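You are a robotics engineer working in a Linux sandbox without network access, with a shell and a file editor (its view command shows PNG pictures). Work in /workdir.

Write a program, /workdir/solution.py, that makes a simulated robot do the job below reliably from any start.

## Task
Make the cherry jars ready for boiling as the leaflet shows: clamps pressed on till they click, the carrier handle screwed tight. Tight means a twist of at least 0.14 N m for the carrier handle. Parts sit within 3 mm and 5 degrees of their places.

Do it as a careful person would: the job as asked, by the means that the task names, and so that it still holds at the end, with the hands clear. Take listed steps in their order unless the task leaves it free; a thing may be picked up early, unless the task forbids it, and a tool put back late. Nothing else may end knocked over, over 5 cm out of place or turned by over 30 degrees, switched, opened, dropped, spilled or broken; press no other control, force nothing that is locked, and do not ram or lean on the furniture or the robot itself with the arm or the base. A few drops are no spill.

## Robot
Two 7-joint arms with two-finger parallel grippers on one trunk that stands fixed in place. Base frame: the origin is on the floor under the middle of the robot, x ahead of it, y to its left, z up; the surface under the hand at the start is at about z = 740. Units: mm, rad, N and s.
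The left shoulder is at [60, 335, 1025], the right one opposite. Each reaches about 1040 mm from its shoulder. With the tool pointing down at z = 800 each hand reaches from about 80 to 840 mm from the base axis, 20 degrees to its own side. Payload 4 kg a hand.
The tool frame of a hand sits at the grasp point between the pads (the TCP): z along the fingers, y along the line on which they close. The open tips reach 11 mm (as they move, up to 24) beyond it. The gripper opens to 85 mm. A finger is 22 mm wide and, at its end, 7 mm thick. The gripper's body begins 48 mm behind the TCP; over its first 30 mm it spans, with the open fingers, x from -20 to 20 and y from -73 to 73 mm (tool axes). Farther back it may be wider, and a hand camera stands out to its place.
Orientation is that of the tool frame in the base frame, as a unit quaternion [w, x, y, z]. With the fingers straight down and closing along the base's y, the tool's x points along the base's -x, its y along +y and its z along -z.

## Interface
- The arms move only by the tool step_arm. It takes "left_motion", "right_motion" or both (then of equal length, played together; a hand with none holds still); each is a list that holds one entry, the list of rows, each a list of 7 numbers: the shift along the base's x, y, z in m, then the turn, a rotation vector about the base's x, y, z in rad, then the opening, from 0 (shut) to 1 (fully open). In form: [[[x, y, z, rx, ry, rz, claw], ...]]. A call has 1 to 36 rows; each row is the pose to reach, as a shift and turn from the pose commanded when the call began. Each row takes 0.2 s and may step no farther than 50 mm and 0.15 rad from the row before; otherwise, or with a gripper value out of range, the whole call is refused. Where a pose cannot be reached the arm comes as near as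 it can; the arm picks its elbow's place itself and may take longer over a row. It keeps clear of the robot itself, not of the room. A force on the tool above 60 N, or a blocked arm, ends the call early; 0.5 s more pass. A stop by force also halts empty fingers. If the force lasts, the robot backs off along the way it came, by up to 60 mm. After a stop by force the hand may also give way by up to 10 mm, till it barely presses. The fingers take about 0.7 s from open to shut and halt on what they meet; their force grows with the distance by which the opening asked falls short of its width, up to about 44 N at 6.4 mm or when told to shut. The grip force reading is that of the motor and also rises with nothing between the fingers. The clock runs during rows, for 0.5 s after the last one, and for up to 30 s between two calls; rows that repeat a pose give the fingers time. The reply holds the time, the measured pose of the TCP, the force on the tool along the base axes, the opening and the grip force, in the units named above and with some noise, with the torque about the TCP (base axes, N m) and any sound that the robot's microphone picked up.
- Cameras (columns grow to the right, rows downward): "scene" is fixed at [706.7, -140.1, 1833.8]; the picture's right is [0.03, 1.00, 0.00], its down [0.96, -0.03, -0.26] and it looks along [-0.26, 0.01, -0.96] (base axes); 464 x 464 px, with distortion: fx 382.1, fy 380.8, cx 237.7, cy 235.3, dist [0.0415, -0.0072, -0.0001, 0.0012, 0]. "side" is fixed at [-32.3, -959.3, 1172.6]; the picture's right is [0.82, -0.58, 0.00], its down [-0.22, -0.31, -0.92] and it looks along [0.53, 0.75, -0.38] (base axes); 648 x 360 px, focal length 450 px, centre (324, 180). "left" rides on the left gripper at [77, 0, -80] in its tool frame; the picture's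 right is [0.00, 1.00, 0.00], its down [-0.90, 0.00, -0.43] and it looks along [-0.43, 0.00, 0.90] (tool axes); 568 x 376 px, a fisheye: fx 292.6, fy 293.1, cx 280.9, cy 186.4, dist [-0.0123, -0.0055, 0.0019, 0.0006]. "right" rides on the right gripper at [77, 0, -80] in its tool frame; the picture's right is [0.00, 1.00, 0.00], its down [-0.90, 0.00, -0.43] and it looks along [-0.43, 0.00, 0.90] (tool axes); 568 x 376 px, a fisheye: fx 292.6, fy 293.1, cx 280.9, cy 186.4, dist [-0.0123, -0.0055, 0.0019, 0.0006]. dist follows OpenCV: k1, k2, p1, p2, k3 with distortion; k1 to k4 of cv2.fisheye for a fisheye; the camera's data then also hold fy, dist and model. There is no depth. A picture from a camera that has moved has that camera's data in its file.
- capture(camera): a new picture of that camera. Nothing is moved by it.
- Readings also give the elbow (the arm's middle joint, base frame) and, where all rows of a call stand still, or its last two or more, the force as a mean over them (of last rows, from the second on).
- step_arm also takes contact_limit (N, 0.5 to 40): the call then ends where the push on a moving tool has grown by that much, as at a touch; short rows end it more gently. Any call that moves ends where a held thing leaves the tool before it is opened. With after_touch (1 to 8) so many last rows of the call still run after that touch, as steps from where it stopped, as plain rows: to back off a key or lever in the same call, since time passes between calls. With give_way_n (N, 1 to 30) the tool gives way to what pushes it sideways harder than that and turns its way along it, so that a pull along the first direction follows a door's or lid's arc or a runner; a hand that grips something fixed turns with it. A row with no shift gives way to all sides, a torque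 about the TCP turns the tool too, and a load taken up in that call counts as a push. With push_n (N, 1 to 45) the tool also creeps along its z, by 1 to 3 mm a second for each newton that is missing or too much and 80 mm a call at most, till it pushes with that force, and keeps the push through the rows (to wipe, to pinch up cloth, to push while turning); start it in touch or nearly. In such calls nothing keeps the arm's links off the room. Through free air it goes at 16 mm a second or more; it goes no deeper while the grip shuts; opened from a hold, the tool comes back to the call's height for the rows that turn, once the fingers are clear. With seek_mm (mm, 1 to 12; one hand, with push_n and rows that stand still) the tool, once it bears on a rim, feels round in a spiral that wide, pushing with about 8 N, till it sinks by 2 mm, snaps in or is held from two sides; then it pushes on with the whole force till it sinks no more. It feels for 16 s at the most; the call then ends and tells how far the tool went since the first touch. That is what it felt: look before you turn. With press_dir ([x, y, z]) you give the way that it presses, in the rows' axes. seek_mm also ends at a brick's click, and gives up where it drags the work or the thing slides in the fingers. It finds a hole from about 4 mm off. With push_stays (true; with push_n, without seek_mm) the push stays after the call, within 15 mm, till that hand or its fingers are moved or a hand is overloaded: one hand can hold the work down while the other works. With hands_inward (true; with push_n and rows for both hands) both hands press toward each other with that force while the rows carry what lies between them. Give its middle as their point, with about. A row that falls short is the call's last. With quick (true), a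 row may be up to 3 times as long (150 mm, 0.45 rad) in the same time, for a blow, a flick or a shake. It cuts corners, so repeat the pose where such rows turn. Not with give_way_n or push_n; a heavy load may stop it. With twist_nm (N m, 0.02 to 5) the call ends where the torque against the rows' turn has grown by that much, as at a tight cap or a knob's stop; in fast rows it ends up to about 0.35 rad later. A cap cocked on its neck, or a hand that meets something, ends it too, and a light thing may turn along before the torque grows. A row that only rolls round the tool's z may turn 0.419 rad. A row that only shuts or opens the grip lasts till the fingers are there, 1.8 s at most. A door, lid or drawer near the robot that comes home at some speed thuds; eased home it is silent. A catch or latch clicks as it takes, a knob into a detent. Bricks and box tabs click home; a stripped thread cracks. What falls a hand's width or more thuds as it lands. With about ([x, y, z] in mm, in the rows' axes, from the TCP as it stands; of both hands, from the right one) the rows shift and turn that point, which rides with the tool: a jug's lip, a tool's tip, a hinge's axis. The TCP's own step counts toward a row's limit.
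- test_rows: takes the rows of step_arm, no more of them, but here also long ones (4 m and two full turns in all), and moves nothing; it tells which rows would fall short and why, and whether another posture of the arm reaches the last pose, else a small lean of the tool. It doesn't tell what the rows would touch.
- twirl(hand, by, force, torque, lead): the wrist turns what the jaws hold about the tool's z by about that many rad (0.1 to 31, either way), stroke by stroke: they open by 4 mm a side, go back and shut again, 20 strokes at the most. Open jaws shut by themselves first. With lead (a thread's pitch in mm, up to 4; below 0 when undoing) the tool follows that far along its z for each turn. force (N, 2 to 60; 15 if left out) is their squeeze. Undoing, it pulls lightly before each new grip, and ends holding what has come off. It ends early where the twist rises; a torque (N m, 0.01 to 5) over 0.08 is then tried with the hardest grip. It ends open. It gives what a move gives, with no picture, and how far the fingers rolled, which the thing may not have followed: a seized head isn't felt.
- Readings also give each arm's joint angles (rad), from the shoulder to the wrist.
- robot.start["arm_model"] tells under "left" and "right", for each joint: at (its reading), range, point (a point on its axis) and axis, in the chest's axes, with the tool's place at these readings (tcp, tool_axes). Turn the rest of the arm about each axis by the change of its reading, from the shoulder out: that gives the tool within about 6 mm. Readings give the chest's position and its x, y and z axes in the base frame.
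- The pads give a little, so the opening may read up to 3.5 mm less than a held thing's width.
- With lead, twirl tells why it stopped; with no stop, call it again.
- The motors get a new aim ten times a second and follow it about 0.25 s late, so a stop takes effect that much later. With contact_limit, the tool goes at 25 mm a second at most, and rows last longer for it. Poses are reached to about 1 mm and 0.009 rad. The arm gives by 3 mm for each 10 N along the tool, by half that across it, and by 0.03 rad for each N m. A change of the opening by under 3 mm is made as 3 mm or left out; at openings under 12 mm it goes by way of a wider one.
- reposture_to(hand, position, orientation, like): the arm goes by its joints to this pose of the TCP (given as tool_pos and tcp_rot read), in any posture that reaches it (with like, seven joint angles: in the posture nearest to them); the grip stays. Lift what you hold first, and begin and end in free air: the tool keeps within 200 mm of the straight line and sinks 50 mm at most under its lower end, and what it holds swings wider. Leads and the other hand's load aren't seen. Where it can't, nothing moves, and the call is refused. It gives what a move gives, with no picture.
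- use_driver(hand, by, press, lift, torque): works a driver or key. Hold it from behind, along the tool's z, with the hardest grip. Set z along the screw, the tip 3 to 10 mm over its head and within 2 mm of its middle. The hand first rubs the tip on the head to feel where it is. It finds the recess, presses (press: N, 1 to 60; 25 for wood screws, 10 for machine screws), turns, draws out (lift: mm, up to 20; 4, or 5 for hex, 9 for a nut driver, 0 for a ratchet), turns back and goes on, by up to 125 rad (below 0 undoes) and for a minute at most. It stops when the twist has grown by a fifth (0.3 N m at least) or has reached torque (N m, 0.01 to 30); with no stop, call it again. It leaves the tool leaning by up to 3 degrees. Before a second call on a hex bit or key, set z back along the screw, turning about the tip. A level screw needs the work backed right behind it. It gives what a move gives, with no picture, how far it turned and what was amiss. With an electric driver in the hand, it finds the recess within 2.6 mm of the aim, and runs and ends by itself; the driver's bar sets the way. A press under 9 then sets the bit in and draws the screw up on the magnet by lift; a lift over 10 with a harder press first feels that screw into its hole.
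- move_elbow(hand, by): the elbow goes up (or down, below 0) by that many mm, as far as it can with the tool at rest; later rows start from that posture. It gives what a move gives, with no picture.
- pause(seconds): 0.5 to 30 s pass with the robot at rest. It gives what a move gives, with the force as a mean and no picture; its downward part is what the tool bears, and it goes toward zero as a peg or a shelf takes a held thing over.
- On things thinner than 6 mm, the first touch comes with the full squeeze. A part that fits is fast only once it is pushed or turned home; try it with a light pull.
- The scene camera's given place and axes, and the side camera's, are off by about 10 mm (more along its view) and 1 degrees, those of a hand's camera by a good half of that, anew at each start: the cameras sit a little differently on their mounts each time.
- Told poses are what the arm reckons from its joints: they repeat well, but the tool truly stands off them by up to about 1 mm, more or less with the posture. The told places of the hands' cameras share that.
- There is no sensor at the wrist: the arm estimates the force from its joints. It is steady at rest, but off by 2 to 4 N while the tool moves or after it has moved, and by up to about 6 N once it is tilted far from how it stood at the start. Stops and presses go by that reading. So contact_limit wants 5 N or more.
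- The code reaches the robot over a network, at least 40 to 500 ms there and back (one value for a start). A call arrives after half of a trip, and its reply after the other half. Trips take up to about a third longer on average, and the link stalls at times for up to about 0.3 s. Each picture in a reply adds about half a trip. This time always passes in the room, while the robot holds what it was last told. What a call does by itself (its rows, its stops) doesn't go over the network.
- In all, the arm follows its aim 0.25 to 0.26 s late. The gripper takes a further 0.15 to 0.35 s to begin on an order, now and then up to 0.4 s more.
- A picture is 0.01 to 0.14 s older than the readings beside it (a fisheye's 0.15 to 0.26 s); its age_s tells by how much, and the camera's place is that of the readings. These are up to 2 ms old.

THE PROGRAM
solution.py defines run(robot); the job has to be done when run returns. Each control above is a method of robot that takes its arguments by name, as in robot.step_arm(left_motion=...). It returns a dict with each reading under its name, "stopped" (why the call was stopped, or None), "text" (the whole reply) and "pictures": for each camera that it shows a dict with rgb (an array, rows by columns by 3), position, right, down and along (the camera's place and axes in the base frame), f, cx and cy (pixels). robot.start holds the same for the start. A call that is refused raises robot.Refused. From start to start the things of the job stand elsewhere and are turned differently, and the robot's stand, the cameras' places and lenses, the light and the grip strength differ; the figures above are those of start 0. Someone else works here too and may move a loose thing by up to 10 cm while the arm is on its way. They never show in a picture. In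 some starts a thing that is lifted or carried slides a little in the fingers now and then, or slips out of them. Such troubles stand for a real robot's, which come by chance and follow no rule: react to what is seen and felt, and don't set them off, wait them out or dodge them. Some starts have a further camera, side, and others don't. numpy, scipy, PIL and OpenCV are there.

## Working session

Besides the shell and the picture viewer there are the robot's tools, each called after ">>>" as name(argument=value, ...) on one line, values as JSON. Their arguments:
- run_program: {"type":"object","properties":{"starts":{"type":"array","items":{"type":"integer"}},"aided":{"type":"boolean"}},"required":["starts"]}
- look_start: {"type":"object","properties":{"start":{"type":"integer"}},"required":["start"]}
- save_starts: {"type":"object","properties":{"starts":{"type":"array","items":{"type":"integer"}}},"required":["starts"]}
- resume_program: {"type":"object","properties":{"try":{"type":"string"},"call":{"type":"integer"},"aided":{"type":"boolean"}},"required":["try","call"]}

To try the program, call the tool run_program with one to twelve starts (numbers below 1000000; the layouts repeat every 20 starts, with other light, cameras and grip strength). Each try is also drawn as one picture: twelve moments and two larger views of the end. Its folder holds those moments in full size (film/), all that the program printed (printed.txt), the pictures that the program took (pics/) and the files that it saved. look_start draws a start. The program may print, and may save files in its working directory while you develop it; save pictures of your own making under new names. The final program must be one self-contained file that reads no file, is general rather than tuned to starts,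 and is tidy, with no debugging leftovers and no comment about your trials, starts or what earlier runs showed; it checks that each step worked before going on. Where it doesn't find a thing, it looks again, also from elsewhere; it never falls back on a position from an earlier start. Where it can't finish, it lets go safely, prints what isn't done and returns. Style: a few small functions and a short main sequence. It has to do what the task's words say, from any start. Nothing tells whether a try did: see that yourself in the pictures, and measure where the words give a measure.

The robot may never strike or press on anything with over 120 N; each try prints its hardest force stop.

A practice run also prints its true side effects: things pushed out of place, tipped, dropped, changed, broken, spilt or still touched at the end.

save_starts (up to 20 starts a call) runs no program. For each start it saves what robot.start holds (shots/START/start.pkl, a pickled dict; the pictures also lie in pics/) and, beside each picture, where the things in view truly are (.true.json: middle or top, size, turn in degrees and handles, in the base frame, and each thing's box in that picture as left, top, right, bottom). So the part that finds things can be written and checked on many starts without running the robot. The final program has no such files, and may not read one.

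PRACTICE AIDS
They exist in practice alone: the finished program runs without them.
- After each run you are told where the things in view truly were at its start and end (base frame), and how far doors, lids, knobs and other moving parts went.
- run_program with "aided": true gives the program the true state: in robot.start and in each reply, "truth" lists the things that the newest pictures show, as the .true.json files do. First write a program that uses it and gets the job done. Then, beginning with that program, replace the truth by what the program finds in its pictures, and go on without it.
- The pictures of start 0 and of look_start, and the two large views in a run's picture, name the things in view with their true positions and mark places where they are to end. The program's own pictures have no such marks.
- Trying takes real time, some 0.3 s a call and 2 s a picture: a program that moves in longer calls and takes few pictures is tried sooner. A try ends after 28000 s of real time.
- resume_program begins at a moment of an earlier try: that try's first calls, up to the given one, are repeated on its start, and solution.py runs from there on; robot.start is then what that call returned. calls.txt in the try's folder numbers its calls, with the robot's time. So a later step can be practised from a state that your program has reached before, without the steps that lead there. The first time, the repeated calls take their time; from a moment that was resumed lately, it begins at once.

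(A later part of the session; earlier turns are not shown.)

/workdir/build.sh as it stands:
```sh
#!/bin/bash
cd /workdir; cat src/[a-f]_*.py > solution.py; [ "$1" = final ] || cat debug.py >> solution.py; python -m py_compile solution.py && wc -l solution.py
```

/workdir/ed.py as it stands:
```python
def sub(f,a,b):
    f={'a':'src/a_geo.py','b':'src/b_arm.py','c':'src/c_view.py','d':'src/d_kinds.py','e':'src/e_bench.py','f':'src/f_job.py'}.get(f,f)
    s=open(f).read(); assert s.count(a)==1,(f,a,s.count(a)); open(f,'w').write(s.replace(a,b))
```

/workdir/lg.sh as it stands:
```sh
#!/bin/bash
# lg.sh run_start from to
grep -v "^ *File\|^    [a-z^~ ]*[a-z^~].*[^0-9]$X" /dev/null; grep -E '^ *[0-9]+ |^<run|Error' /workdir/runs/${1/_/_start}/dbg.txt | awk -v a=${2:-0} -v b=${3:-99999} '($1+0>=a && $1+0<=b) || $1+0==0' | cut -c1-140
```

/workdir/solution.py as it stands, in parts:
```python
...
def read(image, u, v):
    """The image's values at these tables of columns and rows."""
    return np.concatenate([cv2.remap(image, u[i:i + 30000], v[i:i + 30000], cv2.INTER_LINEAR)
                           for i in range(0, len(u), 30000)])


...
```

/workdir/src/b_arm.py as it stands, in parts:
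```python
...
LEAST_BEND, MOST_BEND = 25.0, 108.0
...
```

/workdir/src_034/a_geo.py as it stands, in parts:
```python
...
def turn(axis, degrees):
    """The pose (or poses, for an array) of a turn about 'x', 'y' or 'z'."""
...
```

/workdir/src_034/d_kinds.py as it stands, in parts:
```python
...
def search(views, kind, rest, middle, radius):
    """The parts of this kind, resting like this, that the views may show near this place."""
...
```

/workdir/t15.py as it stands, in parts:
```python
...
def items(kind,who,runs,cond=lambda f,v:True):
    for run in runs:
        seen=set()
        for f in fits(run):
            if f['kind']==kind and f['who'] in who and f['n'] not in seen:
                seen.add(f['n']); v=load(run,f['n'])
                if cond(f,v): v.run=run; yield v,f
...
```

>>> resume_program(try="034_start3", call=442)

```text
start 3: the program ran to its end; ended at 630 s after 5 calls; force stops 0; side effects: pre bow1 is still touched; picture: runs/037_start3/film.png
truly, at the start (base frame, mm): jar carrier middle [500.0, -285.0, 754.0], turned 86.0 degrees; cherry jar middle [576.0, -86.0, 781.0], turned 102.0 degrees; rubber ring middle [383.0, -488.0, 763.0], turned -94.0 degrees; glass lid middle [271.0, -45.0, 745.0], turned -30.0 degrees; cherry jar middle [500.0, 27.0, 781.0], turned 105.0 degrees; rubber ring middle [377.0, -578.0, 763.0], turned -94.0 degrees; glass lid middle [447.0, -93.0, 745.0], turned -122.0 degrees; cherry jar middle [525.0, 153.0, 781.0], turned 174.0 degrees; rubber ring middle [372.0, -668.0, 763.0], turned -94.0 degrees; glass lid middle [344.0, 162.0, 745.0], turned 1.0 degrees; thermometer middle [528.0, -600.0, 798.0], turned -71.0 degrees; spring clamp middle [281.0, -304.0, 747.0], turned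 172.0 degrees; spring clamp middle [387.0, 55.0, 747.0], turned -47.0 degrees; spring clamp middle [340.0, -135.0, 747.0], turned -176.0 degrees; carrier handle middle [598.0, -435.0, 754.0], turned -118.0 degrees; holder block middle [515.0, -562.0, 757.0], turned -71.0 degrees
truly, at the end (base frame, mm): jar carrier middle [500.0, -285.0, 754.0], turned 86.0 degrees; cherry jar middle [529.0, -343.0, 791.0], turned 178.0 degrees; rubber ring middle [531.0, -348.0, 827.0], turned 27.0 degrees; glass lid middle [535.0, -233.0, 834.0], turned 78.0 degrees; cherry jar middle [536.0, -232.0, 791.0], turned 127.0 degrees; rubber ring middle [533.0, -227.0, 827.0], turned -153.0 degrees; glass lid middle [528.0, -343.0, 834.0], turned 55.0 degrees; cherry jar middle [437.0, -280.0, 791.0], turned -138.0 degrees; rubber ring middle [434.0, -275.0, 827.0], turned -153.0 degrees; glass lid middle [436.0, -280.0, 834.0], turned -165.0 degrees; thermometer middle [528.0, -600.0, 798.0], turned -71.0 degrees; spring clamp middle [461.0, -92.0, 760.0], turned -180.0 degrees; spring clamp middle [387.0, 55.0, 747.0], turned -47.0 degrees; spring clamp middle [340.0, -135.0, 747.0], turned -176.0 degrees; carrier handle middle [598.0, -435.0, 754.0], turned -118.0 degrees; ring board middle [383.0, -578.0, 751.0], turned -94.0 degrees
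[  96.   43.   53.   83.  143.  -53. -175.]
bent back [  92.   40.   45.   83.  139.   28. -166.] (506.1 -342.7 1261.1 y-38 t84) 611.7
[ 59.  63.  20.  34.  -1. 103.  43.] (460.5 -99.5 899.1 y-90 t25) 625.0
[60. 69. 20. 41. -3. 91. 41.] (459.8 -99.5 793.3 y-90 t25) 630.2 stopped in row 3 (left hand): the force on the tool changed by as much as was asked; the commanded pose now lies on the row's line, as far along as the tool got
The jars are ready for boiling.
```

```bash
cd /workdir && python - <<'E'
from ed import sub
sub('b', '''turn("y", LEAST_BEND - self.joints[5])''', '''turn("y", 12 - self.joints[5])''')
sub('b', '''[*self.joints[:5], LEAST_BEND, self.joints[6]]''', '''[*self.joints[:5], 12, self.joints[6]]''')
E
./build.sh
```

```text
1342 solution.py
```

>>> run_program(starts=[96,97,99,100,101,102,103,104,105,106,107,109])

```text
start 96: the program ran to its end; ended at 929 s after 527 calls; force stops 0; side effects: none; picture: runs/038_start96/film.png
truly, at the start (base frame, mm): jar carrier middle [565.0, -214.0, 754.0], turned -83.0 degrees; cherry jar middle [377.0, -131.0, 781.0], turned 156.0 degrees; rubber ring middle [517.0, -418.0, 763.0], turned -81.0 degrees; glass lid middle [469.0, -18.0, 745.0], turned -8.0 degrees; cherry jar middle [618.0, 64.0, 781.0], turned -165.0 degrees; rubber ring middle [531.0, -507.0, 763.0], turned -81.0 degrees; glass lid middle [504.0, 98.0, 745.0], turned -78.0 degrees; cherry jar middle [659.0, 232.0, 781.0], turned -94.0 degrees; rubber ring middle [545.0, -595.0, 763.0], turned -81.0 degrees; glass lid middle [421.0, 323.0, 745.0], turned -60.0 degrees; thermometer middle [726.0, -474.0, 798.0], turned -90.0 degrees; spring clamp middle [348.0, 22.0, 747.0], turned -92.0 degrees; spring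 clamp middle [529.0, 200.0, 747.0], turned -31.0 degrees; spring clamp middle [418.0, 204.0, 747.0], turned 45.0 degrees; carrier handle middle [388.0, -385.0, 753.0], turned -73.0 degrees
truly, at the end (base frame, mm): jar carrier middle [565.0, -214.0, 754.0], turned -83.0 degrees; cherry jar middle [527.0, -164.0, 791.0], turned -62.0 degrees; rubber ring middle [523.0, -159.0, 827.0], turned -143.0 degrees; glass lid middle [527.0, -163.0, 834.0], turned -28.0 degrees; cherry jar middle [541.0, -272.0, 791.0], turned -62.0 degrees; rubber ring middle [544.0, -276.0, 827.0], turned 37.0 degrees; glass lid middle [541.0, -272.0, 834.0], turned -114.0 degrees; cherry jar middle [628.0, -205.0, 791.0], turned -56.0 degrees; rubber ring middle [631.0, -210.0, 827.0], turned 38.0 degrees; glass lid middle [628.0, -206.0, 834.0], turned 47.0 degrees; thermometer middle [566.0, -214.0, 883.0], turned -128.0 degrees; spring clamp middle [527.0, -164.0, 835.0], turned 37.0 degrees; spring clamp middle [541.0, -272.0, 835.0], turned 37.0 degrees; spring clamp middle [628.0, -205.0, 835.0], turned -142.0 degrees; carrier handle middle [565.0, -214.0, 818.0], turned -16.0 degrees; holder block middle [726.0, -434.0, 757.0], turned -90.0 degrees
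The jars are ready for boiling.

start 97: the program ran to its end; ended at 900 s after 516 calls; force stops 0; side effects: none; picture: runs/038_start97/film.png
truly, at the start (base frame, mm): jar carrier middle [461.0, -256.0, 754.0], turned -101.0 degrees; cherry jar middle [641.0, -276.0, 781.0], turned -104.0 degrees; rubber ring middle [382.0, -495.0, 763.0], turned -83.0 degrees; glass lid middle [289.0, -191.0, 745.0], turned -86.0 degrees; cherry jar middle [660.0, -169.0, 781.0], turned -95.0 degrees; rubber ring middle [393.0, -585.0, 763.0], turned -83.0 degrees; glass lid middle [328.0, 233.0, 745.0], turned 134.0 degrees; cherry jar middle [503.0, 244.0, 781.0], turned -53.0 degrees; rubber ring middle [404.0, -674.0, 763.0], turned -83.0 degrees; glass lid middle [627.0, 128.0, 745.0], turned -159.0 degrees; thermometer middle [544.0, -520.0, 798.0], turned -101.0 degrees; spring clamp middle [596.0, -28.0, 747.0], turned -56.0 degrees; spring clamp middle [379.0, 24.0, 747.0], turned -121.0 degrees; spring clamp middle [425.0, 119.0, 747.0], turned -145.0 degrees; carrier handle middle [753.0, -339.0, 753.0], turned -133.0 degrees; leaflet middle [794.0, 101.0, 873.0], turned -91.0 degrees
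truly, at the end (base frame, mm): jar carrier middle [461.0, -256.0, 754.0], turned -101.0 degrees; cherry jar middle [441.0, -196.0, 791.0], turned 151.0 degrees; rubber ring middle [438.0, -191.0, 827.0], turned -160.0 degrees; glass lid middle [441.0, -196.0, 834.0], turned -145.0 degrees; cherry jar middle [419.0, -304.0, 791.0], turned 59.0 degrees; rubber ring middle [420.0, -309.0, 827.0], turned 20.0 degrees; glass lid middle [524.0, -267.0, 834.0], turned 6.0 degrees; cherry jar middle [524.0, -267.0, 791.0], turned -79.0 degrees; rubber ring middle [525.0, -273.0, 827.0], turned 19.0 degrees; glass lid middle [419.0, -305.0, 834.0], turned -121.0 degrees; thermometer middle [461.0, -256.0, 883.0], turned -100.0 degrees; spring clamp middle [419.0, -304.0, 835.0], turned 19.0 degrees; spring clamp middle [441.0, -196.0, 835.0], turned 20.0 degrees; spring clamp middle [524.0, -267.0, 835.0], turned 19.0 degrees; carrier handle middle [461.0, -256.0, 818.0], turned 55.0 degrees; holder block middle [552.0, -481.0, 757.0], turned -101.0 degrees
The jars are ready for boiling.

start 99: the program ran to its end; ended at 818 s after 479 calls; force stops 0; side effects: none; picture: runs/038_start99/film.png
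truly, at the start (base frame, mm): jar carrier middle [509.0, -176.0, 754.0], turned -96.0 degrees; cherry jar middle [481.0, -10.0, 781.0], turned 85.0 degrees; rubber ring middle [483.0, -379.0, 763.0], turned -108.0 degrees; glass lid middle [644.0, 25.0, 745.0], turned -157.0 degrees; cherry jar middle [515.0, 131.0, 781.0], turned 54.0 degrees; rubber ring middle [456.0, -464.0, 763.0], turned -108.0 degrees; glass lid middle [323.0, -169.0, 745.0], turned 73.0 degrees; cherry jar middle [678.0, 136.0, 781.0], turned -137.0 degrees; rubber ring middle [428.0, -550.0, 763.0], turned -108.0 degrees; glass lid middle [394.0, 125.0, 745.0], turned -23.0 degrees; thermometer middle [627.0, -441.0, 798.0], turned -89.0 degrees; spring clamp middle [326.0, -51.0, 747.0], turned -74.0 degrees; spring clamp middle [276.0, 47.0, 747.0], turned 51.0 degrees; spring clamp middle [393.0, 218.0, 747.0], turned 5.0 degrees; carrier handle middle [311.0, -311.0, 754.0], turned 175.0 degrees; holder block middle [626.0, -401.0, 757.0], turned -89.0 degrees
truly, at the end (base frame, mm): jar carrier middle [509.0, -176.0, 754.0], turned -96.0 degrees; cherry jar middle [485.0, -117.0, 791.0], turned 83.0 degrees; rubber ring middle [482.0, -112.0, 827.0], turned -156.0 degrees; glass lid middle [472.0, -225.0, 834.0], turned 47.0 degrees; cherry jar middle [472.0, -226.0, 791.0], turned 51.0 degrees; rubber ring middle [474.0, -230.0, 827.0], turned 24.0 degrees; glass lid middle [485.0, -116.0, 834.0], turned 89.0 degrees; cherry jar middle [573.0, -184.0, 791.0], turned -103.0 degrees; rubber ring middle [575.0, -189.0, 827.0], turned 23.0 degrees; glass lid middle [572.0, -184.0, 834.0], turned 33.0 degrees; thermometer middle [510.0, -176.0, 883.0], turned -96.0 degrees;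 spring clamp middle [485.0, -117.0, 835.0], turned -156.0 degrees; spring clamp middle [472.0, -226.0, 835.0], turned 24.0 degrees; spring clamp middle [573.0, -184.0, 835.0], turned 24.0 degrees; carrier handle middle [509.0, -176.0, 818.0], turned -150.0 degrees; holder block middle [626.0, -401.0, 757.0], turned -89.0 degrees
The jars are ready for boiling.

start 100: the program ran to its end; ended at 955 s after 554 calls; force stops 0; side effects: none; picture: runs/038_start100/film.png
truly, at the start (base frame, mm): jar carrier middle [454.0, -205.0, 754.0], turned 21.0 degrees; cherry jar middle [532.0, 22.0, 781.0], turned 64.0 degrees; rubber ring middle [310.0, -451.0, 763.0], turned -75.0 degrees; glass lid middle [590.0, 245.0, 745.0], turned -19.0 degrees; cherry jar middle [654.0, -105.0, 781.0], turned 173.0 degrees; rubber ring middle [333.0, -538.0, 763.0], turned -75.0 degrees; glass lid middle [631.0, 8.0, 745.0], turned -151.0 degrees; cherry jar middle [664.0, 116.0, 781.0], turned -96.0 degrees; rubber ring middle [356.0, -625.0, 763.0], turned -75.0 degrees; glass lid middle [395.0, 57.0, 745.0], turned -76.0 degrees; thermometer middle [569.0, -533.0, 798.0], turned -116.0 degrees; spring clamp middle [252.0, -136.0, 747.0], turned -115.0 degrees; spring clamp middle [319.0, 108.0, 747.0], turned -79.0 degrees; spring clamp middle [430.0, 187.0, 747.0], turned -78.0 degrees; carrier handle middle [706.0, -334.0, 754.0], turned 28.0 degrees; holder block middle [586.0, -497.0, 757.0], turned -116.0 degrees
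truly, at the end (base frame, mm): jar carrier middle [454.0, -205.0, 754.0], turned 21.0 degrees; cherry jar middle [431.0, -146.0, 791.0], turned 106.0 degrees; rubber ring middle [429.0, -141.0, 827.0], turned -160.0 degrees; glass lid middle [517.0, -216.0, 834.0], turned -99.0 degrees; cherry jar middle [413.0, -254.0, 791.0], turned -69.0 degrees; rubber ring middle [415.0, -259.0, 827.0], turned 22.0 degrees; glass lid middle [413.0, -254.0, 834.0], turned 21.0 degrees; cherry jar middle [518.0, -215.0, 791.0], turned -58.0 degrees; rubber ring middle [520.0, -221.0, 827.0], turned 22.0 degrees; glass lid middle [430.0, -146.0, 834.0], turned -10.0 degrees; thermometer middle [454.0, -204.0, 883.0], turned 97.0 degrees; spring clamp middle [431.0, -146.0, 835.0], turned 21.0 degrees; spring clamp middle [413.0, -254.0, 835.0], turned 21.0 degrees; spring clamp middle [518.0, -215.0, 835.0], turned -158.0 degrees; carrier handle middle [454.0, -205.0, 818.0], turned -17.0 degrees; holder block middle [586.0, -497.0, 757.0], turned -116.0 degrees
Setback: the jar is not where it was.
The jars are ready for boiling.

start 101: the program ran to its end; ended at 1079 s after 577 calls; force stops 0; side effects: none; picture: runs/038_start101/film.png
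truly, at the start (base frame, mm): jar carrier middle [468.0, -177.0, 754.0], turned 80.0 degrees; cherry jar middle [574.0, 240.0, 781.0], turned 124.0 degrees; rubber ring middle [341.0, -405.0, 763.0], turned -99.0 degrees; glass lid middle [407.0, 65.0, 745.0], turned -76.0 degrees; cherry jar middle [387.0, 203.0, 781.0], turned 89.0 degrees; rubber ring middle [327.0, -494.0, 763.0], turned -99.0 degrees; glass lid middle [500.0, 77.0, 745.0], turned 159.0 degrees; cherry jar middle [598.0, 45.0, 781.0], turned -71.0 degrees; rubber ring middle [313.0, -583.0, 763.0], turned -99.0 degrees; glass lid middle [474.0, 207.0, 745.0], turned -22.0 degrees; thermometer middle [589.0, -424.0, 798.0], turned -118.0 degrees; spring clamp middle [269.0, -20.0, 747.0], turned 16.0 degrees; spring clamp middle [332.0, 327.0, 747.0], turned -127.0 degrees; spring clamp middle [258.0, 232.0, 747.0], turned -119.0 degrees; carrier handle middle [504.0, -593.0, 753.0], turned 71.0 degrees; leaflet middle [788.0, 137.0, 873.0], turned -100.0 degrees
truly, at the end (base frame, mm): jar carrier middle [468.0, -177.0, 754.0], turned 80.0 degrees; cherry jar middle [404.0, -167.0, 791.0], turned 27.0 degrees; rubber ring middle [493.0, -242.0, 827.0], turned 20.0 degrees; glass lid middle [490.0, -238.0, 834.0], turned -14.0 degrees; cherry jar middle [509.0, -127.0, 791.0], turned 4.0 degrees; rubber ring middle [507.0, -122.0, 827.0], turned -160.0 degrees; glass lid middle [509.0, -128.0, 834.0], turned -9.0 degrees; cherry jar middle [491.0, -237.0, 791.0], turned 174.0 degrees; rubber ring middle [403.0, -161.0, 827.0], turned -160.0 degrees; glass lid middle [405.0, -167.0, 834.0], turned -180.0 degrees; thermometer middle [468.0, -177.0, 883.0], turned 80.0 degrees; spring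 clamp middle [491.0, -237.0, 835.0], turned 20.0 degrees; spring clamp middle [404.0, -167.0, 835.0], turned -160.0 degrees; spring clamp middle [509.0, -127.0, 835.0], turned -160.0 degrees; carrier handle middle [468.0, -177.0, 818.0], turned -139.0 degrees; holder block middle [608.0, -389.0, 757.0], turned -118.0 degrees
Setback: the jar is not where it was.
The jars are ready for boiling.

start 102: the program ran to its end; ended at 963 s after 506 calls; force stops 0; side effects: none; picture: runs/038_start102/film.png
truly, at the start (base frame, mm): jar carrier middle [468.0, -148.0, 754.0], turned -91.0 degrees; cherry jar middle [636.0, -187.0, 781.0], turned -111.0 degrees; rubber ring middle [366.0, -351.0, 763.0], turned -97.0 degrees; glass lid middle [305.0, -125.0, 745.0], turned -54.0 degrees; cherry jar middle [413.0, 25.0, 781.0], turned 104.0 degrees; rubber ring middle [354.0, -441.0, 763.0], turned -97.0 degrees; glass lid middle [568.0, 176.0, 745.0], turned 5.0 degrees; cherry jar middle [521.0, 60.0, 781.0], turned 84.0 degrees; rubber ring middle [343.0, -530.0, 763.0], turned -97.0 degrees; glass lid middle [305.0, 166.0, 745.0], turned 166.0 degrees; thermometer middle [578.0, -531.0, 798.0], turned -98.0 degrees; spring clamp middle [654.0, -31.0, 747.0], turned 169.0 degrees; spring clamp middle [407.0, 171.0, 747.0], turned 18.0 degrees; spring clamp middle [406.0, 348.0, 747.0], turned -52.0 degrees; carrier handle middle [534.0, -537.0, 754.0], turned -86.0 degrees; leaflet middle [827.0, 91.0, 873.0], turned -92.0 degrees
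truly, at the end (base frame, mm): jar carrier middle [468.0, -148.0, 754.0], turned -91.0 degrees; cherry jar middle [436.0, -203.0, 791.0], turned -97.0 degrees; rubber ring middle [436.0, -87.0, 827.0], turned -151.0 degrees; glass lid middle [439.0, -91.0, 834.0], turned 142.0 degrees; cherry jar middle [438.0, -91.0, 791.0], turned 69.0 degrees; rubber ring middle [438.0, -206.0, 827.0], turned 29.0 degrees; glass lid middle [531.0, -148.0, 834.0], turned 82.0 degrees; cherry jar middle [532.0, -149.0, 791.0], turned 69.0 degrees; rubber ring middle [534.0, -153.0, 827.0], turned 30.0 degrees; glass lid middle [435.0, -203.0, 834.0], turned -28.0 degrees; thermometer middle [469.0, -148.0, 883.0], turned 149.0 degrees; spring clamp middle [438.0, -91.0, 835.0], turned 29.0 degrees; spring clamp middle [436.0, -203.0, 835.0], turned 29.0 degrees; spring clamp middle [532.0, -149.0, 835.0], turned -151.0 degrees; carrier handle middle [468.0, -148.0, 818.0], turned 80.0 degrees; ring board middle [360.0, -441.0, 751.0], turned -97.0 degrees
The jars are ready for boiling.

start 103: the program ran to its end; ended at 1154 s after 548 calls; force stops 0; side effects: none; picture: runs/038_start103/film.png
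truly, at the start (base frame, mm): jar carrier middle [500.0, -285.0, 754.0], turned 86.0 degrees; cherry jar middle [576.0, -86.0, 781.0], turned 102.0 degrees; rubber ring middle [383.0, -488.0, 763.0], turned -94.0 degrees; glass lid middle [271.0, -45.0, 745.0], turned -30.0 degrees; cherry jar middle [500.0, 27.0, 781.0], turned 105.0 degrees; rubber ring middle [377.0, -578.0, 763.0], turned -94.0 degrees; glass lid middle [447.0, -93.0, 745.0], turned -122.0 degrees; cherry jar middle [525.0, 153.0, 781.0], turned 174.0 degrees; rubber ring middle [372.0, -668.0, 763.0], turned -94.0 degrees; glass lid middle [344.0, 162.0, 745.0], turned 1.0 degrees; thermometer middle [528.0, -600.0, 798.0], turned -71.0 degrees; spring clamp middle [281.0, -304.0, 747.0], turned 172.0 degrees; spring clamp middle [387.0, 55.0, 747.0], turned -47.0 degrees; spring clamp middle [340.0, -135.0, 747.0], turned -176.0 degrees; carrier handle middle [598.0, -435.0, 754.0], turned -118.0 degrees; leaflet middle [798.0, 20.0, 873.0], turned -90.0 degrees
truly, at the end (base frame, mm): jar carrier middle [500.0, -285.0, 754.0], turned 86.0 degrees; cherry jar middle [529.0, -342.0, 791.0], turned -80.0 degrees; rubber ring middle [531.0, -347.0, 827.0], turned 27.0 degrees; glass lid middle [536.0, -232.0, 834.0], turned 109.0 degrees; cherry jar middle [536.0, -232.0, 791.0], turned -150.0 degrees; rubber ring middle [533.0, -228.0, 827.0], turned -154.0 degrees; glass lid middle [529.0, -343.0, 834.0], turned -98.0 degrees; cherry jar middle [436.0, -282.0, 791.0], turned -82.0 degrees; rubber ring middle [433.0, -277.0, 827.0], turned -154.0 degrees; glass lid middle [435.0, -282.0, 834.0], turned 15.0 degrees; thermometer middle [500.0, -285.0, 883.0], turned 12.0 degrees; spring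 clamp middle [529.0, -342.0, 835.0], turned 27.0 degrees; spring clamp middle [436.0, -282.0, 835.0], turned 27.0 degrees; spring clamp middle [536.0, -232.0, 835.0], turned 27.0 degrees; carrier handle middle [500.0, -285.0, 818.0], turned 141.0 degrees; holder block middle [515.0, -562.0, 757.0], turned -71.0 degrees
The jars are ready for boiling.

start 104: the program ran to its end; ended at 935 s after 519 calls; force stops 0; side effects: none; picture: runs/038_start104/film.png
truly, at the start (base frame, mm): jar carrier middle [490.0, -220.0, 754.0], turned -90.0 degrees; cherry jar middle [564.0, 7.0, 781.0], turned -102.0 degrees; rubber ring middle [355.0, -447.0, 763.0], turned -101.0 degrees; glass lid middle [540.0, 121.0, 745.0], turned 170.0 degrees; cherry jar middle [352.0, 0.0, 781.0], turned -9.0 degrees; rubber ring middle [339.0, -536.0, 763.0], turned -101.0 degrees; glass lid middle [382.0, 229.0, 745.0], turned 62.0 degrees; cherry jar middle [663.0, -32.0, 781.0], turned -170.0 degrees; rubber ring middle [322.0, -624.0, 763.0], turned -101.0 degrees; glass lid middle [348.0, 121.0, 745.0], turned 26.0 degrees; thermometer middle [548.0, -507.0, 798.0], turned -92.0 degrees; spring clamp middle [276.0, -203.0, 747.0], turned 122.0 degrees; spring clamp middle [477.0, -42.0, 747.0], turned -83.0 degrees; spring clamp middle [568.0, 238.0, 747.0], turned -22.0 degrees; carrier handle middle [719.0, -419.0, 753.0], turned -10.0 degrees; holder block middle [549.0, -467.0, 757.0], turned -92.0 degrees
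truly, at the end (base frame, mm): jar carrier middle [490.0, -220.0, 754.0], turned -90.0 degrees; cherry jar middle [458.0, -274.0, 791.0], turned -5.0 degrees; rubber ring middle [455.0, -159.0, 827.0], turned -150.0 degrees; glass lid middle [458.0, -162.0, 834.0], turned 173.0 degrees; cherry jar middle [458.0, -163.0, 791.0], turned -42.0 degrees; rubber ring middle [460.0, -279.0, 827.0], turned 31.0 degrees; glass lid middle [553.0, -220.0, 834.0], turned -100.0 degrees; cherry jar middle [553.0, -220.0, 791.0], turned -69.0 degrees; rubber ring middle [556.0, -224.0, 827.0], turned 30.0 degrees; glass lid middle [458.0, -274.0, 834.0], turned 104.0 degrees; thermometer middle [490.0, -220.0, 883.0], turned 0.0 degrees; spring clamp middle [458.0, -274.0, 835.0], turned 30.0 degrees; spring clamp middle [458.0, -163.0, 835.0], turned 30.0 degrees; spring clamp middle [553.0, -220.0, 835.0], turned 30.0 degrees; carrier handle middle [490.0, -220.0, 818.0], turned 81.0 degrees; holder block middle [549.0, -467.0, 757.0], turned -92.0 degrees
The jars are ready for boiling.

start 105: the program ran to its end; ended at 1072 s after 536 calls; force stops 0; side effects: none; picture: runs/038_start105/film.png
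truly, at the start (base frame, mm): jar carrier middle [490.0, -220.0, 754.0], turned -90.0 degrees; cherry jar middle [504.0, -40.0, 781.0], turned 117.0 degrees; rubber ring middle [402.0, -437.0, 763.0], turned -109.0 degrees; glass lid middle [324.0, -288.0, 745.0], turned 179.0 degrees; cherry jar middle [608.0, 256.0, 781.0], turned -83.0 degrees; rubber ring middle [373.0, -522.0, 763.0], turned -109.0 degrees; glass lid middle [319.0, -118.0, 745.0], turned 10.0 degrees; cherry jar middle [635.0, -27.0, 781.0], turned -103.0 degrees; rubber ring middle [344.0, -607.0, 763.0], turned -109.0 degrees; glass lid middle [352.0, 31.0, 745.0], turned -151.0 degrees; thermometer middle [570.0, -490.0, 798.0], turned -116.0 degrees; spring clamp middle [354.0, 130.0, 747.0], turned 108.0 degrees; spring clamp middle [563.0, 137.0, 747.0], turned 111.0 degrees; spring clamp middle [464.0, 242.0, 747.0], turned 152.0 degrees; carrier handle middle [652.0, -172.0, 754.0], turned -131.0 degrees; holder block middle [588.0, -454.0, 757.0], turned -116.0 degrees
truly, at the end (base frame, mm): jar carrier middle [490.0, -220.0, 754.0], turned -90.0 degrees; cherry jar middle [458.0, -165.0, 791.0], turned 132.0 degrees; rubber ring middle [456.0, -161.0, 827.0], turned -150.0 degrees; glass lid middle [457.0, -274.0, 834.0], turned -91.0 degrees; cherry jar middle [554.0, -219.0, 791.0], turned -171.0 degrees; rubber ring middle [460.0, -278.0, 827.0], turned 32.0 degrees; glass lid middle [458.0, -164.0, 834.0], turned -16.0 degrees; cherry jar middle [457.0, -274.0, 791.0], turned -40.0 degrees; rubber ring middle [557.0, -224.0, 827.0], turned 31.0 degrees; glass lid middle [554.0, -218.0, 834.0], turned -178.0 degrees; thermometer middle [490.0, -220.0, 883.0], turned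 0.0 degrees; spring clamp middle [457.0, -274.0, 835.0], turned 30.0 degrees; spring clamp middle [458.0, -165.0, 835.0], turned 30.0 degrees; spring clamp middle [554.0, -219.0, 835.0], turned 30.0 degrees; carrier handle middle [490.0, -220.0, 818.0], turned 177.0 degrees; holder block middle [588.0, -454.0, 757.0], turned -116.0 degrees
Setback: the left hand was stopped in row 4 (left hand): the held thing left the tool; the commanded pose is now the measured one.
Setback: the left hand was stopped in row 5 (left hand): the held thing left the tool; the commanded pose is now the measured one.
The jars are ready for boiling.

start 106: the program ran to its end; ended at 919 s after 489 calls; force stops 0; side effects: none; picture: runs/038_start106/film.png
truly, at the start (base frame, mm): jar carrier middle [540.0, -220.0, 754.0], turned -90.0 degrees; cherry jar middle [736.0, -338.0, 781.0], turned 137.0 degrees; rubber ring middle [464.0, -428.0, 763.0], turned -89.0 degrees; glass lid middle [471.0, 195.0, 745.0], turned 75.0 degrees; cherry jar middle [540.0, -48.0, 781.0], turned 156.0 degrees; rubber ring middle [466.0, -518.0, 763.0], turned -89.0 degrees; glass lid middle [385.0, -38.0, 745.0], turned 168.0 degrees; cherry jar middle [623.0, 141.0, 781.0], turned -137.0 degrees; rubber ring middle [468.0, -608.0, 763.0], turned -89.0 degrees; glass lid middle [412.0, 60.0, 745.0], turned 162.0 degrees; thermometer middle [601.0, -536.0, 798.0], turned -91.0 degrees; spring clamp middle [362.0, -191.0, 747.0], turned 30.0 degrees; spring clamp middle [373.0, 178.0, 747.0], turned 156.0 degrees; spring clamp middle [684.0, 279.0, 747.0], turned 24.0 degrees; carrier handle middle [689.0, -480.0, 753.0], turned 0.0 degrees
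truly, at the end (base frame, mm): jar carrier middle [540.0, -220.0, 754.0], turned -90.0 degrees; cherry jar middle [508.0, -274.0, 791.0], turned 156.0 degrees; rubber ring middle [507.0, -160.0, 827.0], turned -150.0 degrees; glass lid middle [603.0, -219.0, 834.0], turned -27.0 degrees; cherry jar middle [509.0, -164.0, 791.0], turned 77.0 degrees; rubber ring middle [511.0, -278.0, 827.0], turned 30.0 degrees; glass lid middle [509.0, -164.0, 834.0], turned 110.0 degrees; cherry jar middle [604.0, -219.0, 791.0], turned -137.0 degrees; rubber ring middle [606.0, -224.0, 827.0], turned 30.0 degrees; glass lid middle [508.0, -273.0, 834.0], turned -64.0 degrees; thermometer middle [540.0, -220.0, 883.0], turned -105.0 degrees; spring clamp middle [509.0, -164.0, 835.0], turned 30.0 degrees; spring clamp middle [508.0, -274.0, 835.0], turned 30.0 degrees; spring clamp middle [604.0, -219.0, 835.0], turned 30.0 degrees; carrier handle middle [540.0, -220.0, 818.0], turned -24.0 degrees; leaflet middle [821.0, -47.0, 873.0], turned -91.0 degrees
The jars are ready for boiling.

start 107: the program ran to its end; ended at 1053 s after 551 calls; force stops 0; side effects: none; picture: runs/038_start107/film.png
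truly, at the start (base frame, mm): jar carrier middle [488.0, -300.0, 754.0], turned 98.0 degrees; cherry jar middle [698.0, -315.0, 781.0], turned -176.0 degrees; rubber ring middle [502.0, -519.0, 763.0], turned -81.0 degrees; glass lid middle [558.0, 242.0, 745.0], turned 31.0 degrees; cherry jar middle [348.0, 172.0, 781.0], turned -16.0 degrees; rubber ring middle [516.0, -608.0, 763.0], turned -81.0 degrees; glass lid middle [329.0, -1.0, 745.0], turned -65.0 degrees; cherry jar middle [450.0, -5.0, 781.0], turned -5.0 degrees; rubber ring middle [529.0, -697.0, 763.0], turned -81.0 degrees; glass lid middle [549.0, -26.0, 745.0], turned -93.0 degrees; thermometer middle [667.0, -540.0, 798.0], turned -92.0 degrees; spring clamp middle [323.0, -267.0, 747.0], turned 86.0 degrees; spring clamp middle [591.0, 147.0, 747.0], turned 100.0 degrees; spring clamp middle [331.0, -98.0, 747.0], turned -119.0 degrees; carrier handle middle [323.0, -517.0, 753.0], turned -136.0 degrees; leaflet middle [773.0, 127.0, 873.0], turned -94.0 degrees
truly, at the end (base frame, mm): jar carrier middle [488.0, -300.0, 754.0], turned 98.0 degrees; cherry jar middle [513.0, -240.0, 791.0], turned -168.0 degrees; rubber ring middle [515.0, -236.0, 827.0], turned 158.0 degrees; glass lid middle [528.0, -350.0, 834.0], turned 81.0 degrees; cherry jar middle [527.0, -350.0, 791.0], turned -27.0 degrees; rubber ring middle [423.0, -314.0, 827.0], turned -21.0 degrees; glass lid middle [426.0, -308.0, 834.0], turned 121.0 degrees; cherry jar middle [426.0, -309.0, 791.0], turned -42.0 degrees; rubber ring middle [525.0, -354.0, 827.0], turned -21.0 degrees; glass lid middle [512.0, -240.0, 834.0], turned -86.0 degrees; thermometer middle [489.0, -300.0, 883.0], turned -98.0 degrees; spring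 clamp middle [513.0, -240.0, 835.0], turned 157.0 degrees; spring clamp middle [527.0, -350.0, 835.0], turned -22.0 degrees; spring clamp middle [426.0, -309.0, 835.0], turned 158.0 degrees; carrier handle middle [488.0, -300.0, 818.0], turned -122.0 degrees; holder block middle [669.0, -500.0, 757.0], turned -92.0 degrees
Setback: the right hand was stopped in row 7 (right hand): the held thing left the tool; the commanded pose is now the measured one.
The jars are ready for boiling.

start 109: the program ran to its end; ended at 1132 s after 648 calls; force stops 0; side effects: none; picture: runs/038_start109/film.png
truly, at the start (base frame, mm): jar carrier middle [564.0, -189.0, 754.0], turned 2.0 degrees; cherry jar middle [713.0, -12.0, 781.0], turned 51.0 degrees; rubber ring middle [497.0, -390.0, 763.0], turned -95.0 degrees; glass lid middle [753.0, 134.0, 745.0], turned 145.0 degrees; cherry jar middle [436.0, 285.0, 781.0], turned -52.0 degrees; rubber ring middle [490.0, -480.0, 763.0], turned -95.0 degrees; glass lid middle [563.0, 17.0, 745.0], turned 100.0 degrees; cherry jar middle [622.0, 228.0, 781.0], turned -98.0 degrees; rubber ring middle [482.0, -570.0, 763.0], turned -95.0 degrees; glass lid middle [624.0, 145.0, 745.0], turned -85.0 degrees; thermometer middle [656.0, -482.0, 798.0], turned -79.0 degrees; spring clamp middle [409.0, 124.0, 747.0], turned -126.0 degrees; spring clamp middle [388.0, -156.0, 747.0], turned -122.0 degrees; spring clamp middle [711.0, 326.0, 747.0], turned 147.0 degrees; carrier handle middle [859.0, -285.0, 753.0], turned 8.0 degrees; ring board middle [495.0, -481.0, 751.0], turned -95.0 degrees
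truly, at the end (base frame, mm): jar carrier middle [564.0, -189.0, 754.0], turned -4.0 degrees; cherry jar middle [568.0, -126.0, 791.0], turned 129.0 degrees; rubber ring middle [569.0, -120.0, 827.0], turned 177.0 degrees; glass lid middle [618.0, -223.0, 834.0], turned -11.0 degrees; cherry jar middle [618.0, -224.0, 791.0], turned -115.0 degrees; rubber ring middle [506.0, -223.0, 827.0], turned -4.0 degrees; glass lid middle [568.0, -126.0, 834.0], turned -111.0 degrees; cherry jar middle [506.0, -218.0, 791.0], turned 178.0 degrees; rubber ring middle [618.0, -228.0, 827.0], turned -2.0 degrees; glass lid middle [506.0, -217.0, 834.0], turned 166.0 degrees; thermometer middle [564.0, -189.0, 883.0], turned -18.0 degrees; spring clamp middle [506.0, -218.0, 835.0], turned -3.0 degrees; spring clamp middle [568.0, -126.0, 835.0], turned -4.0 degrees; spring clamp middle [618.0, -224.0, 835.0], turned -3.0 degrees; carrier handle middle [564.0, -189.0, 818.0], turned -128.0 degrees; holder block middle [649.0, -443.0, 757.0], turned -79.0 degrees
The jars are ready for boiling.
```

```bash
cd /workdir && python - <<'E'
import glob,re,numpy as np
for side in ('left','right'):
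    per={}
    for d in glob.glob('runs/038_start*'):
        for l in open(d+'/joints.txt'):
            if l.split()[1]!=side: continue
            q=[float(x) for x in re.search(r'\[([^\]]*)\]',l).group(1).split()]
            per[d]=min(per.get(d,999),q[5])
    print(side,sorted((v,k[14:]) for k,v in per.items()))
E
grep -E "look carrier|SETBACK|short" runs/038_start109/dbg.txt | cut -c1-120; grep -h -E "SETBACK" runs/038_start*/dbg.txt | cut -c1-90;  grep -c short runs/038_start*/dbg.txt
```

```text
left [(4.0, '97'), (12.0, '103'), (16.0, '106'), (26.0, '100'), (26.0, '109'), (30.0, '101'), (30.0, '105'), (33.0, '102'), (33.0, '96'), (34.0, '104'), (34.0, '107'), (36.0, '99')]
right [(8.0, '102'), (19.0, '96'), (20.0, '100'), (22.0, '107'), (23.0, '109'), (24.0, '103'), (25.0, '106'), (25.0, '99'), (26.0, '101'), (26.0, '105'), (27.0, '104'), (29.0, '97')]
 114   v19 look carrier (564.1 -187.2 740.0 y1 t0) m0.86 d [-0.9  0.5  0. ] [ 0.   0.  -0.1]
 119   v20 look carrier (563.5 -188.4 740.0 y1 t0) m0.85 d [-0.5 -1.2  0. ] [0.  0.  0.1]
 124   v21 look carrier (562.3 -187.5 740.0 y1 t0) m0.83 d [-1.2  0.8  0. ] [0. 0. 0.]
 130   v22 look carrier (563.7 -186.8 740.0 y1 t0) m0.81 d [1.5 0.7 0. ] [ 0.  0. -0.]
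 152   v26 look carrier (563.5 -188.7 740.0 y1 t0) m0.49 d [-0.2 -1.2  0. ] [ 0.   0.  -0.1]
 159   v27 look carrier (564.0 -188.0 740.0 y2 t0) m0.74 d [0.4 0.7 0. ] [0. 0. 0.]
 180   v31 look carrier (563.3 -188.2 740.0 y2 t0) m0.72 d [-0.6 -0.3  0. ] [0.  0.  0.1]
 191   v32 look carrier (563.5 -188.5 740.0 y2 t0) m0.84 d [ 0.2 -0.3 -0. ] [ 0.   0.  -0.2]
 250   v39 look carrier (563.6 -187.6 740.0 y2 t0) m0.69 d [ 0.1  0.9 -0. ] [0.  0.  0.1]
 258   v40 look carrier (563.6 -187.7 740.0 y2 t0) m0.82 d [-0.1 -0.1  0. ] [0. 0. 0.]
 284   v45 look carrier (563.1 -187.7 740.0 y2 t0) m0.54 d [-0.4  0.   0. ] [ 0.  0. -0.]
 290   v46 look carrier (563.1 -187.5 740.0 y2 t0) m0.56 d [-0.1  0.2  0. ] [0. 0. 0.]
 318   v51 look carrier (564.1 -188.3 740.0 y1 t0) m0.58 d [ 1.1 -0.8  0. ] [ 0.   0.  -0.3]
 338   v52 look carrier (564.0 -188.1 740.0 y2 t0) m0.69 d [-0.1  0.3  0. ] [0.  0.  0.3]
 368   v57 look carrier (563.7 -187.8 740.0 y2 t0) m0.65 d [-0.3  0.2  0. ] [0.  0.  0.1]
 374   v58 look carrier (563.7 -187.6 740.0 y2 t0) m0.72 d [-0.1  0.2  0. ] [ 0.   0.  -0.1]
 398   v62 look carrier (563.5 -187.8 740.0 y2 t0) m0.54 d [-0.2 -0.2  0. ] [ 0.  0. -0.]
 404   v63 look carrier (563.3 -188.1 740.0 y2 t0) m0.77 d [-0.2 -0.3  0. ] [0. 0. 0.]
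 420   v67 look carrier (563.5 -187.9 740.0 y1 t0) m0.56 d [0.2 0.2 0. ] [ 0.   0.  -0.2]
 427   v68 look carrier (563.4 -188.3 740.0 y1 t0) m0.66 d [-0.1 -0.4  0. ] [0. 0. 0.]
 494   v75 look carrier (563.4 -187.4 740.0 y1 t0) m0.37 d [0.  0.9 0. ] [ 0.   0.  -0.2]
 500   v76 look carrier (563.4 -187.7 740.0 y2 t0) m0.66 d [-0.  -0.3  0. ] [0.  0.  0.3]
 614   v89 look carrier (564.0 -188.1 740.0 y2 t0) m0.57 d [ 0.6 -0.4  0. ] [0. 0. 0.]
 625   v90 look carrier (563.5 -188.1 740.0 y2 t0) m0.75 d [-0.6 -0.  -0. ] [ 0.  0. -0.]
 723   v100 look carrier (564.0 -187.9 740.0 y1 t0) m0.64 d [ 0.6  0.2 -0. ] [ 0.   0.  -0.1]
 733   v101 look carrier (563.9 -188.2 740.0 y2 t0) m0.68 d [-0.1 -0.3 -0. ] [0. 0. 0.]
 835   v111 look carrier (563.8 -187.9 740.0 y2 t0) m0.67 d [-0.1  0.3 -0. ] [0.  0.  0.1]
 846   v112 look carrier (563.9 -187.8 740.0 y2 t0) m0.69 d [ 0.1  0.1 -0. ] [ 0.  0. -0.]
 959   v122 look carrier (563.5 -187.4 740.0 y2 t0) m0.57 d [-0.4  0.4 -0. ] [ 0.  0. -0.]
1105   v123 look carrier (563.7 -187.8 740.0 y-4 t0) m0.53 d [ 0.2 -0.4 -0. ] [ 0.   0.  -5.1]
1120   v127 look carrier (563.8 -188.1 740.0 y-4 t0) m0.71 d [ 0.1 -0.3 -0. ] [ 0.  0. -0.]
1130   v128 look carrier (563.4 -188.0 740.0 y-4 t0) m0.65 d [-0.3  0.   0. ] [ 0.  0. -0.]
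 136 SETBACK the jar is not where it was
 156 SETBACK the jar is not where it was
 557 SETBACK the left hand was stopped in row 4 (left hand): the held thing left the tool;
 853 SETBACK the left hand was stopped in row 5 (left hand): the held thing left the tool;
 327 SETBACK the right hand was stopped in row 7 (right hand): the held thing left the too
runs/038_start100/dbg.txt:0
runs/038_start101/dbg.txt:1
runs/038_start102/dbg.txt:0
runs/038_start103/dbg.txt:0
runs/038_start104/dbg.txt:0
runs/038_start105/dbg.txt:0
runs/038_start106/dbg.txt:0
runs/038_start107/dbg.txt:0
runs/038_start109/dbg.txt:0
runs/038_start96/dbg.txt:0
runs/038_start97/dbg.txt:0
runs/038_start99/dbg.txt:0
```

```bash
cd /workdir && ./lg.sh 038_109 955 1110 | cut -c1-170; for d in runs/03[128]_start*; do grep -A8 screw_tight $d/dbg.txt | grep "look carrier" | head -1 | awk '{print $NF}' ; done | tr -d ']' | sort -n | tr '\n' ' '
```

```text
   0 survey   
 957   v121 carry handle (563.3 -188.2 889.8 y137 t0) m0.63 d [0.5 0.1 0.1] [-0.3 -0.  -0. ]
 959   v122 look carrier (563.5 -187.4 740.0 y2 t0) m0.57 d [-0.4  0.4 -0. ] [ 0.  0. -0.]
 963    ! right (563.1 -187.3 889.0 y-43 t0) w33.5 [-0.  1.  1.] row 9 (right hand): touch
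 963   -> None (563.1 -187.3 889.0 y-43 t0) w33.5
 963 screw_tight right
1102    ! right (563.5 -187.9 884.3 y-53 t1) w50.3 [ 1. -1. -1.] the twist at the wrist rose to the torque asked for
1105   v123 look carrier (563.7 -187.8 740.0 y-4 t0) m0.53 d [ 0.2 -0.4 -0. ] [ 0.   0.  -5.1]
1105   v123 check handle (563.7 -188.0 754.0 y-4 t0) m0.60 d [-0.  -0.2  0. ] [0. 0. 0.]
1105 install thermometer(657.8 -482.0 745.0 y100 t0) seat(563.7 -187.8 830.0 y-4 t0)
1105 take right thermometer(657.8 -482.0 745.0 y100 t0)  
1109   v124 look thermometer (656.3 -480.9 745.0 y100 t0) m0.64 d [-1.6  1.2  0. ] [0. 0. 0.]
1110   v125 look thermometer (655.9 -480.5 745.0 y100 t0) m0.49 d [-0.3  0.4  0. ] [0. 0. 0.]
-5.1 -0.4 -0.3 -0.3 -0.3 -0.2 -0.2 -0.1 -0.1 -0.1 -0.1 -0.1 -0.1 -0.1 -0.1 -0. -0. -0. -0. 0. 0. 0. 0.1 0.1 0.1 0.1 0.1 0.1 0.1 0.1 0.2 0.2 0.2 0.2 0.3 
```

```bash
cd /workdir && cp -r src src_038 && ./build.sh final && (python -m pyflakes solution.py 2>/dev/null || echo "no pyflakes"); grep -n -i -E "debug|trial|start [0-9]|run [0-9]|truth|pickle|open\(|TODO" solution.py; awk 'length>120' solution.py | wc -l; python - <<'E'
import ast,re
s=open('solution.py').read(); t=ast.parse(s)
names=[n.name for n in ast.walk(t) if isinstance(n,(ast.FunctionDef,ast.ClassDef))]+[x.id for n in t.body if isinstance(n,ast.Assign) for g in n.targets for x in ast.walk(g) if isinstance(x,ast.Name)]
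print('unused:',[n for n in set(names) if len(re.findall(r'\b'+n+r'\b',s))<2])
print('longest:',sorted(((n.end_lineno-n.lineno+1,n.name) for n in ast.walk(t) if isinstance(n,ast.FunctionDef)),reverse=True)[:6])
E
grep -n "#" solution.py | cut -c1-150
```

```text
1263 solution.py
no pyflakes
0
unused: ['run']
longest: [(20, 'colours'), (19, 'triangulate'), (18, 'set_down'), (18, 'search'), (18, 'look'), (17, 'take')]
31:# ---------------------------------------------------------------- geometry
85:# -------------------------------------------------------------------- arms
142:        self.failed = []        # tool poses at which a grasp came to nothing
315:# ---------------------------------------------------------------- pictures
446:# ------------------------------------------------------------------- parts
451:    outline: np.ndarray     # of a round part: with the eye toward its +x
452:    marks: list             # (colour, points): its core, what is round that, and more
453:    guides: int = 3         # how many of the further marks help to fit the outline
460:    turns: int              # how many turns about its z axis leave it the same
461:    solids: list            # (half length, half width, corner radius, bottom, top)
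464:    rests: list = field(default_factory=lambda: [shift()])  # how it can lie on the counter, the usual way first
465:    grasps: tuple = ()      # (tool pose, width), good for putting it into its place
466:    makeshifts: tuple = ()  # further grasps, only good for setting it down on the way
467:    least: float = 0.2      # the least match that counts as seeing it
469:    sway: float = 0.5       # how far it may turn between the pads when it is taken upright
470:    slack: float = 0.0      # how far short of a grasp the finger tips may land
509:    drawn: bool = False     # a ring that has been drawn out on its rails
510:    clicked: bool = False   # a clamp that has snapped on
511:    refusals: int = 0       # how often it would not go into its place
770:# ---------------------------------------------------------------- planning
772:SPARE = 17.0            # how much wider than a part the fingers open
773:HOVER = 50.0            # how far over a grasp the hand stops to look
774:REGRASP = 6.0           # the cost of setting a part down on the way
775:SLANTED = grasps(58, [(7.8, 0, 9.3, 45)], rolls=[0])[0]         # the grasp for turning a lid over
776:TIPPING = shift(-29) @ turn("y", 110) @ shift(-29, 0, -11)      # that lid on edge, about to tip into this frame
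878:# ----------------------------------------------------------------- the job
```

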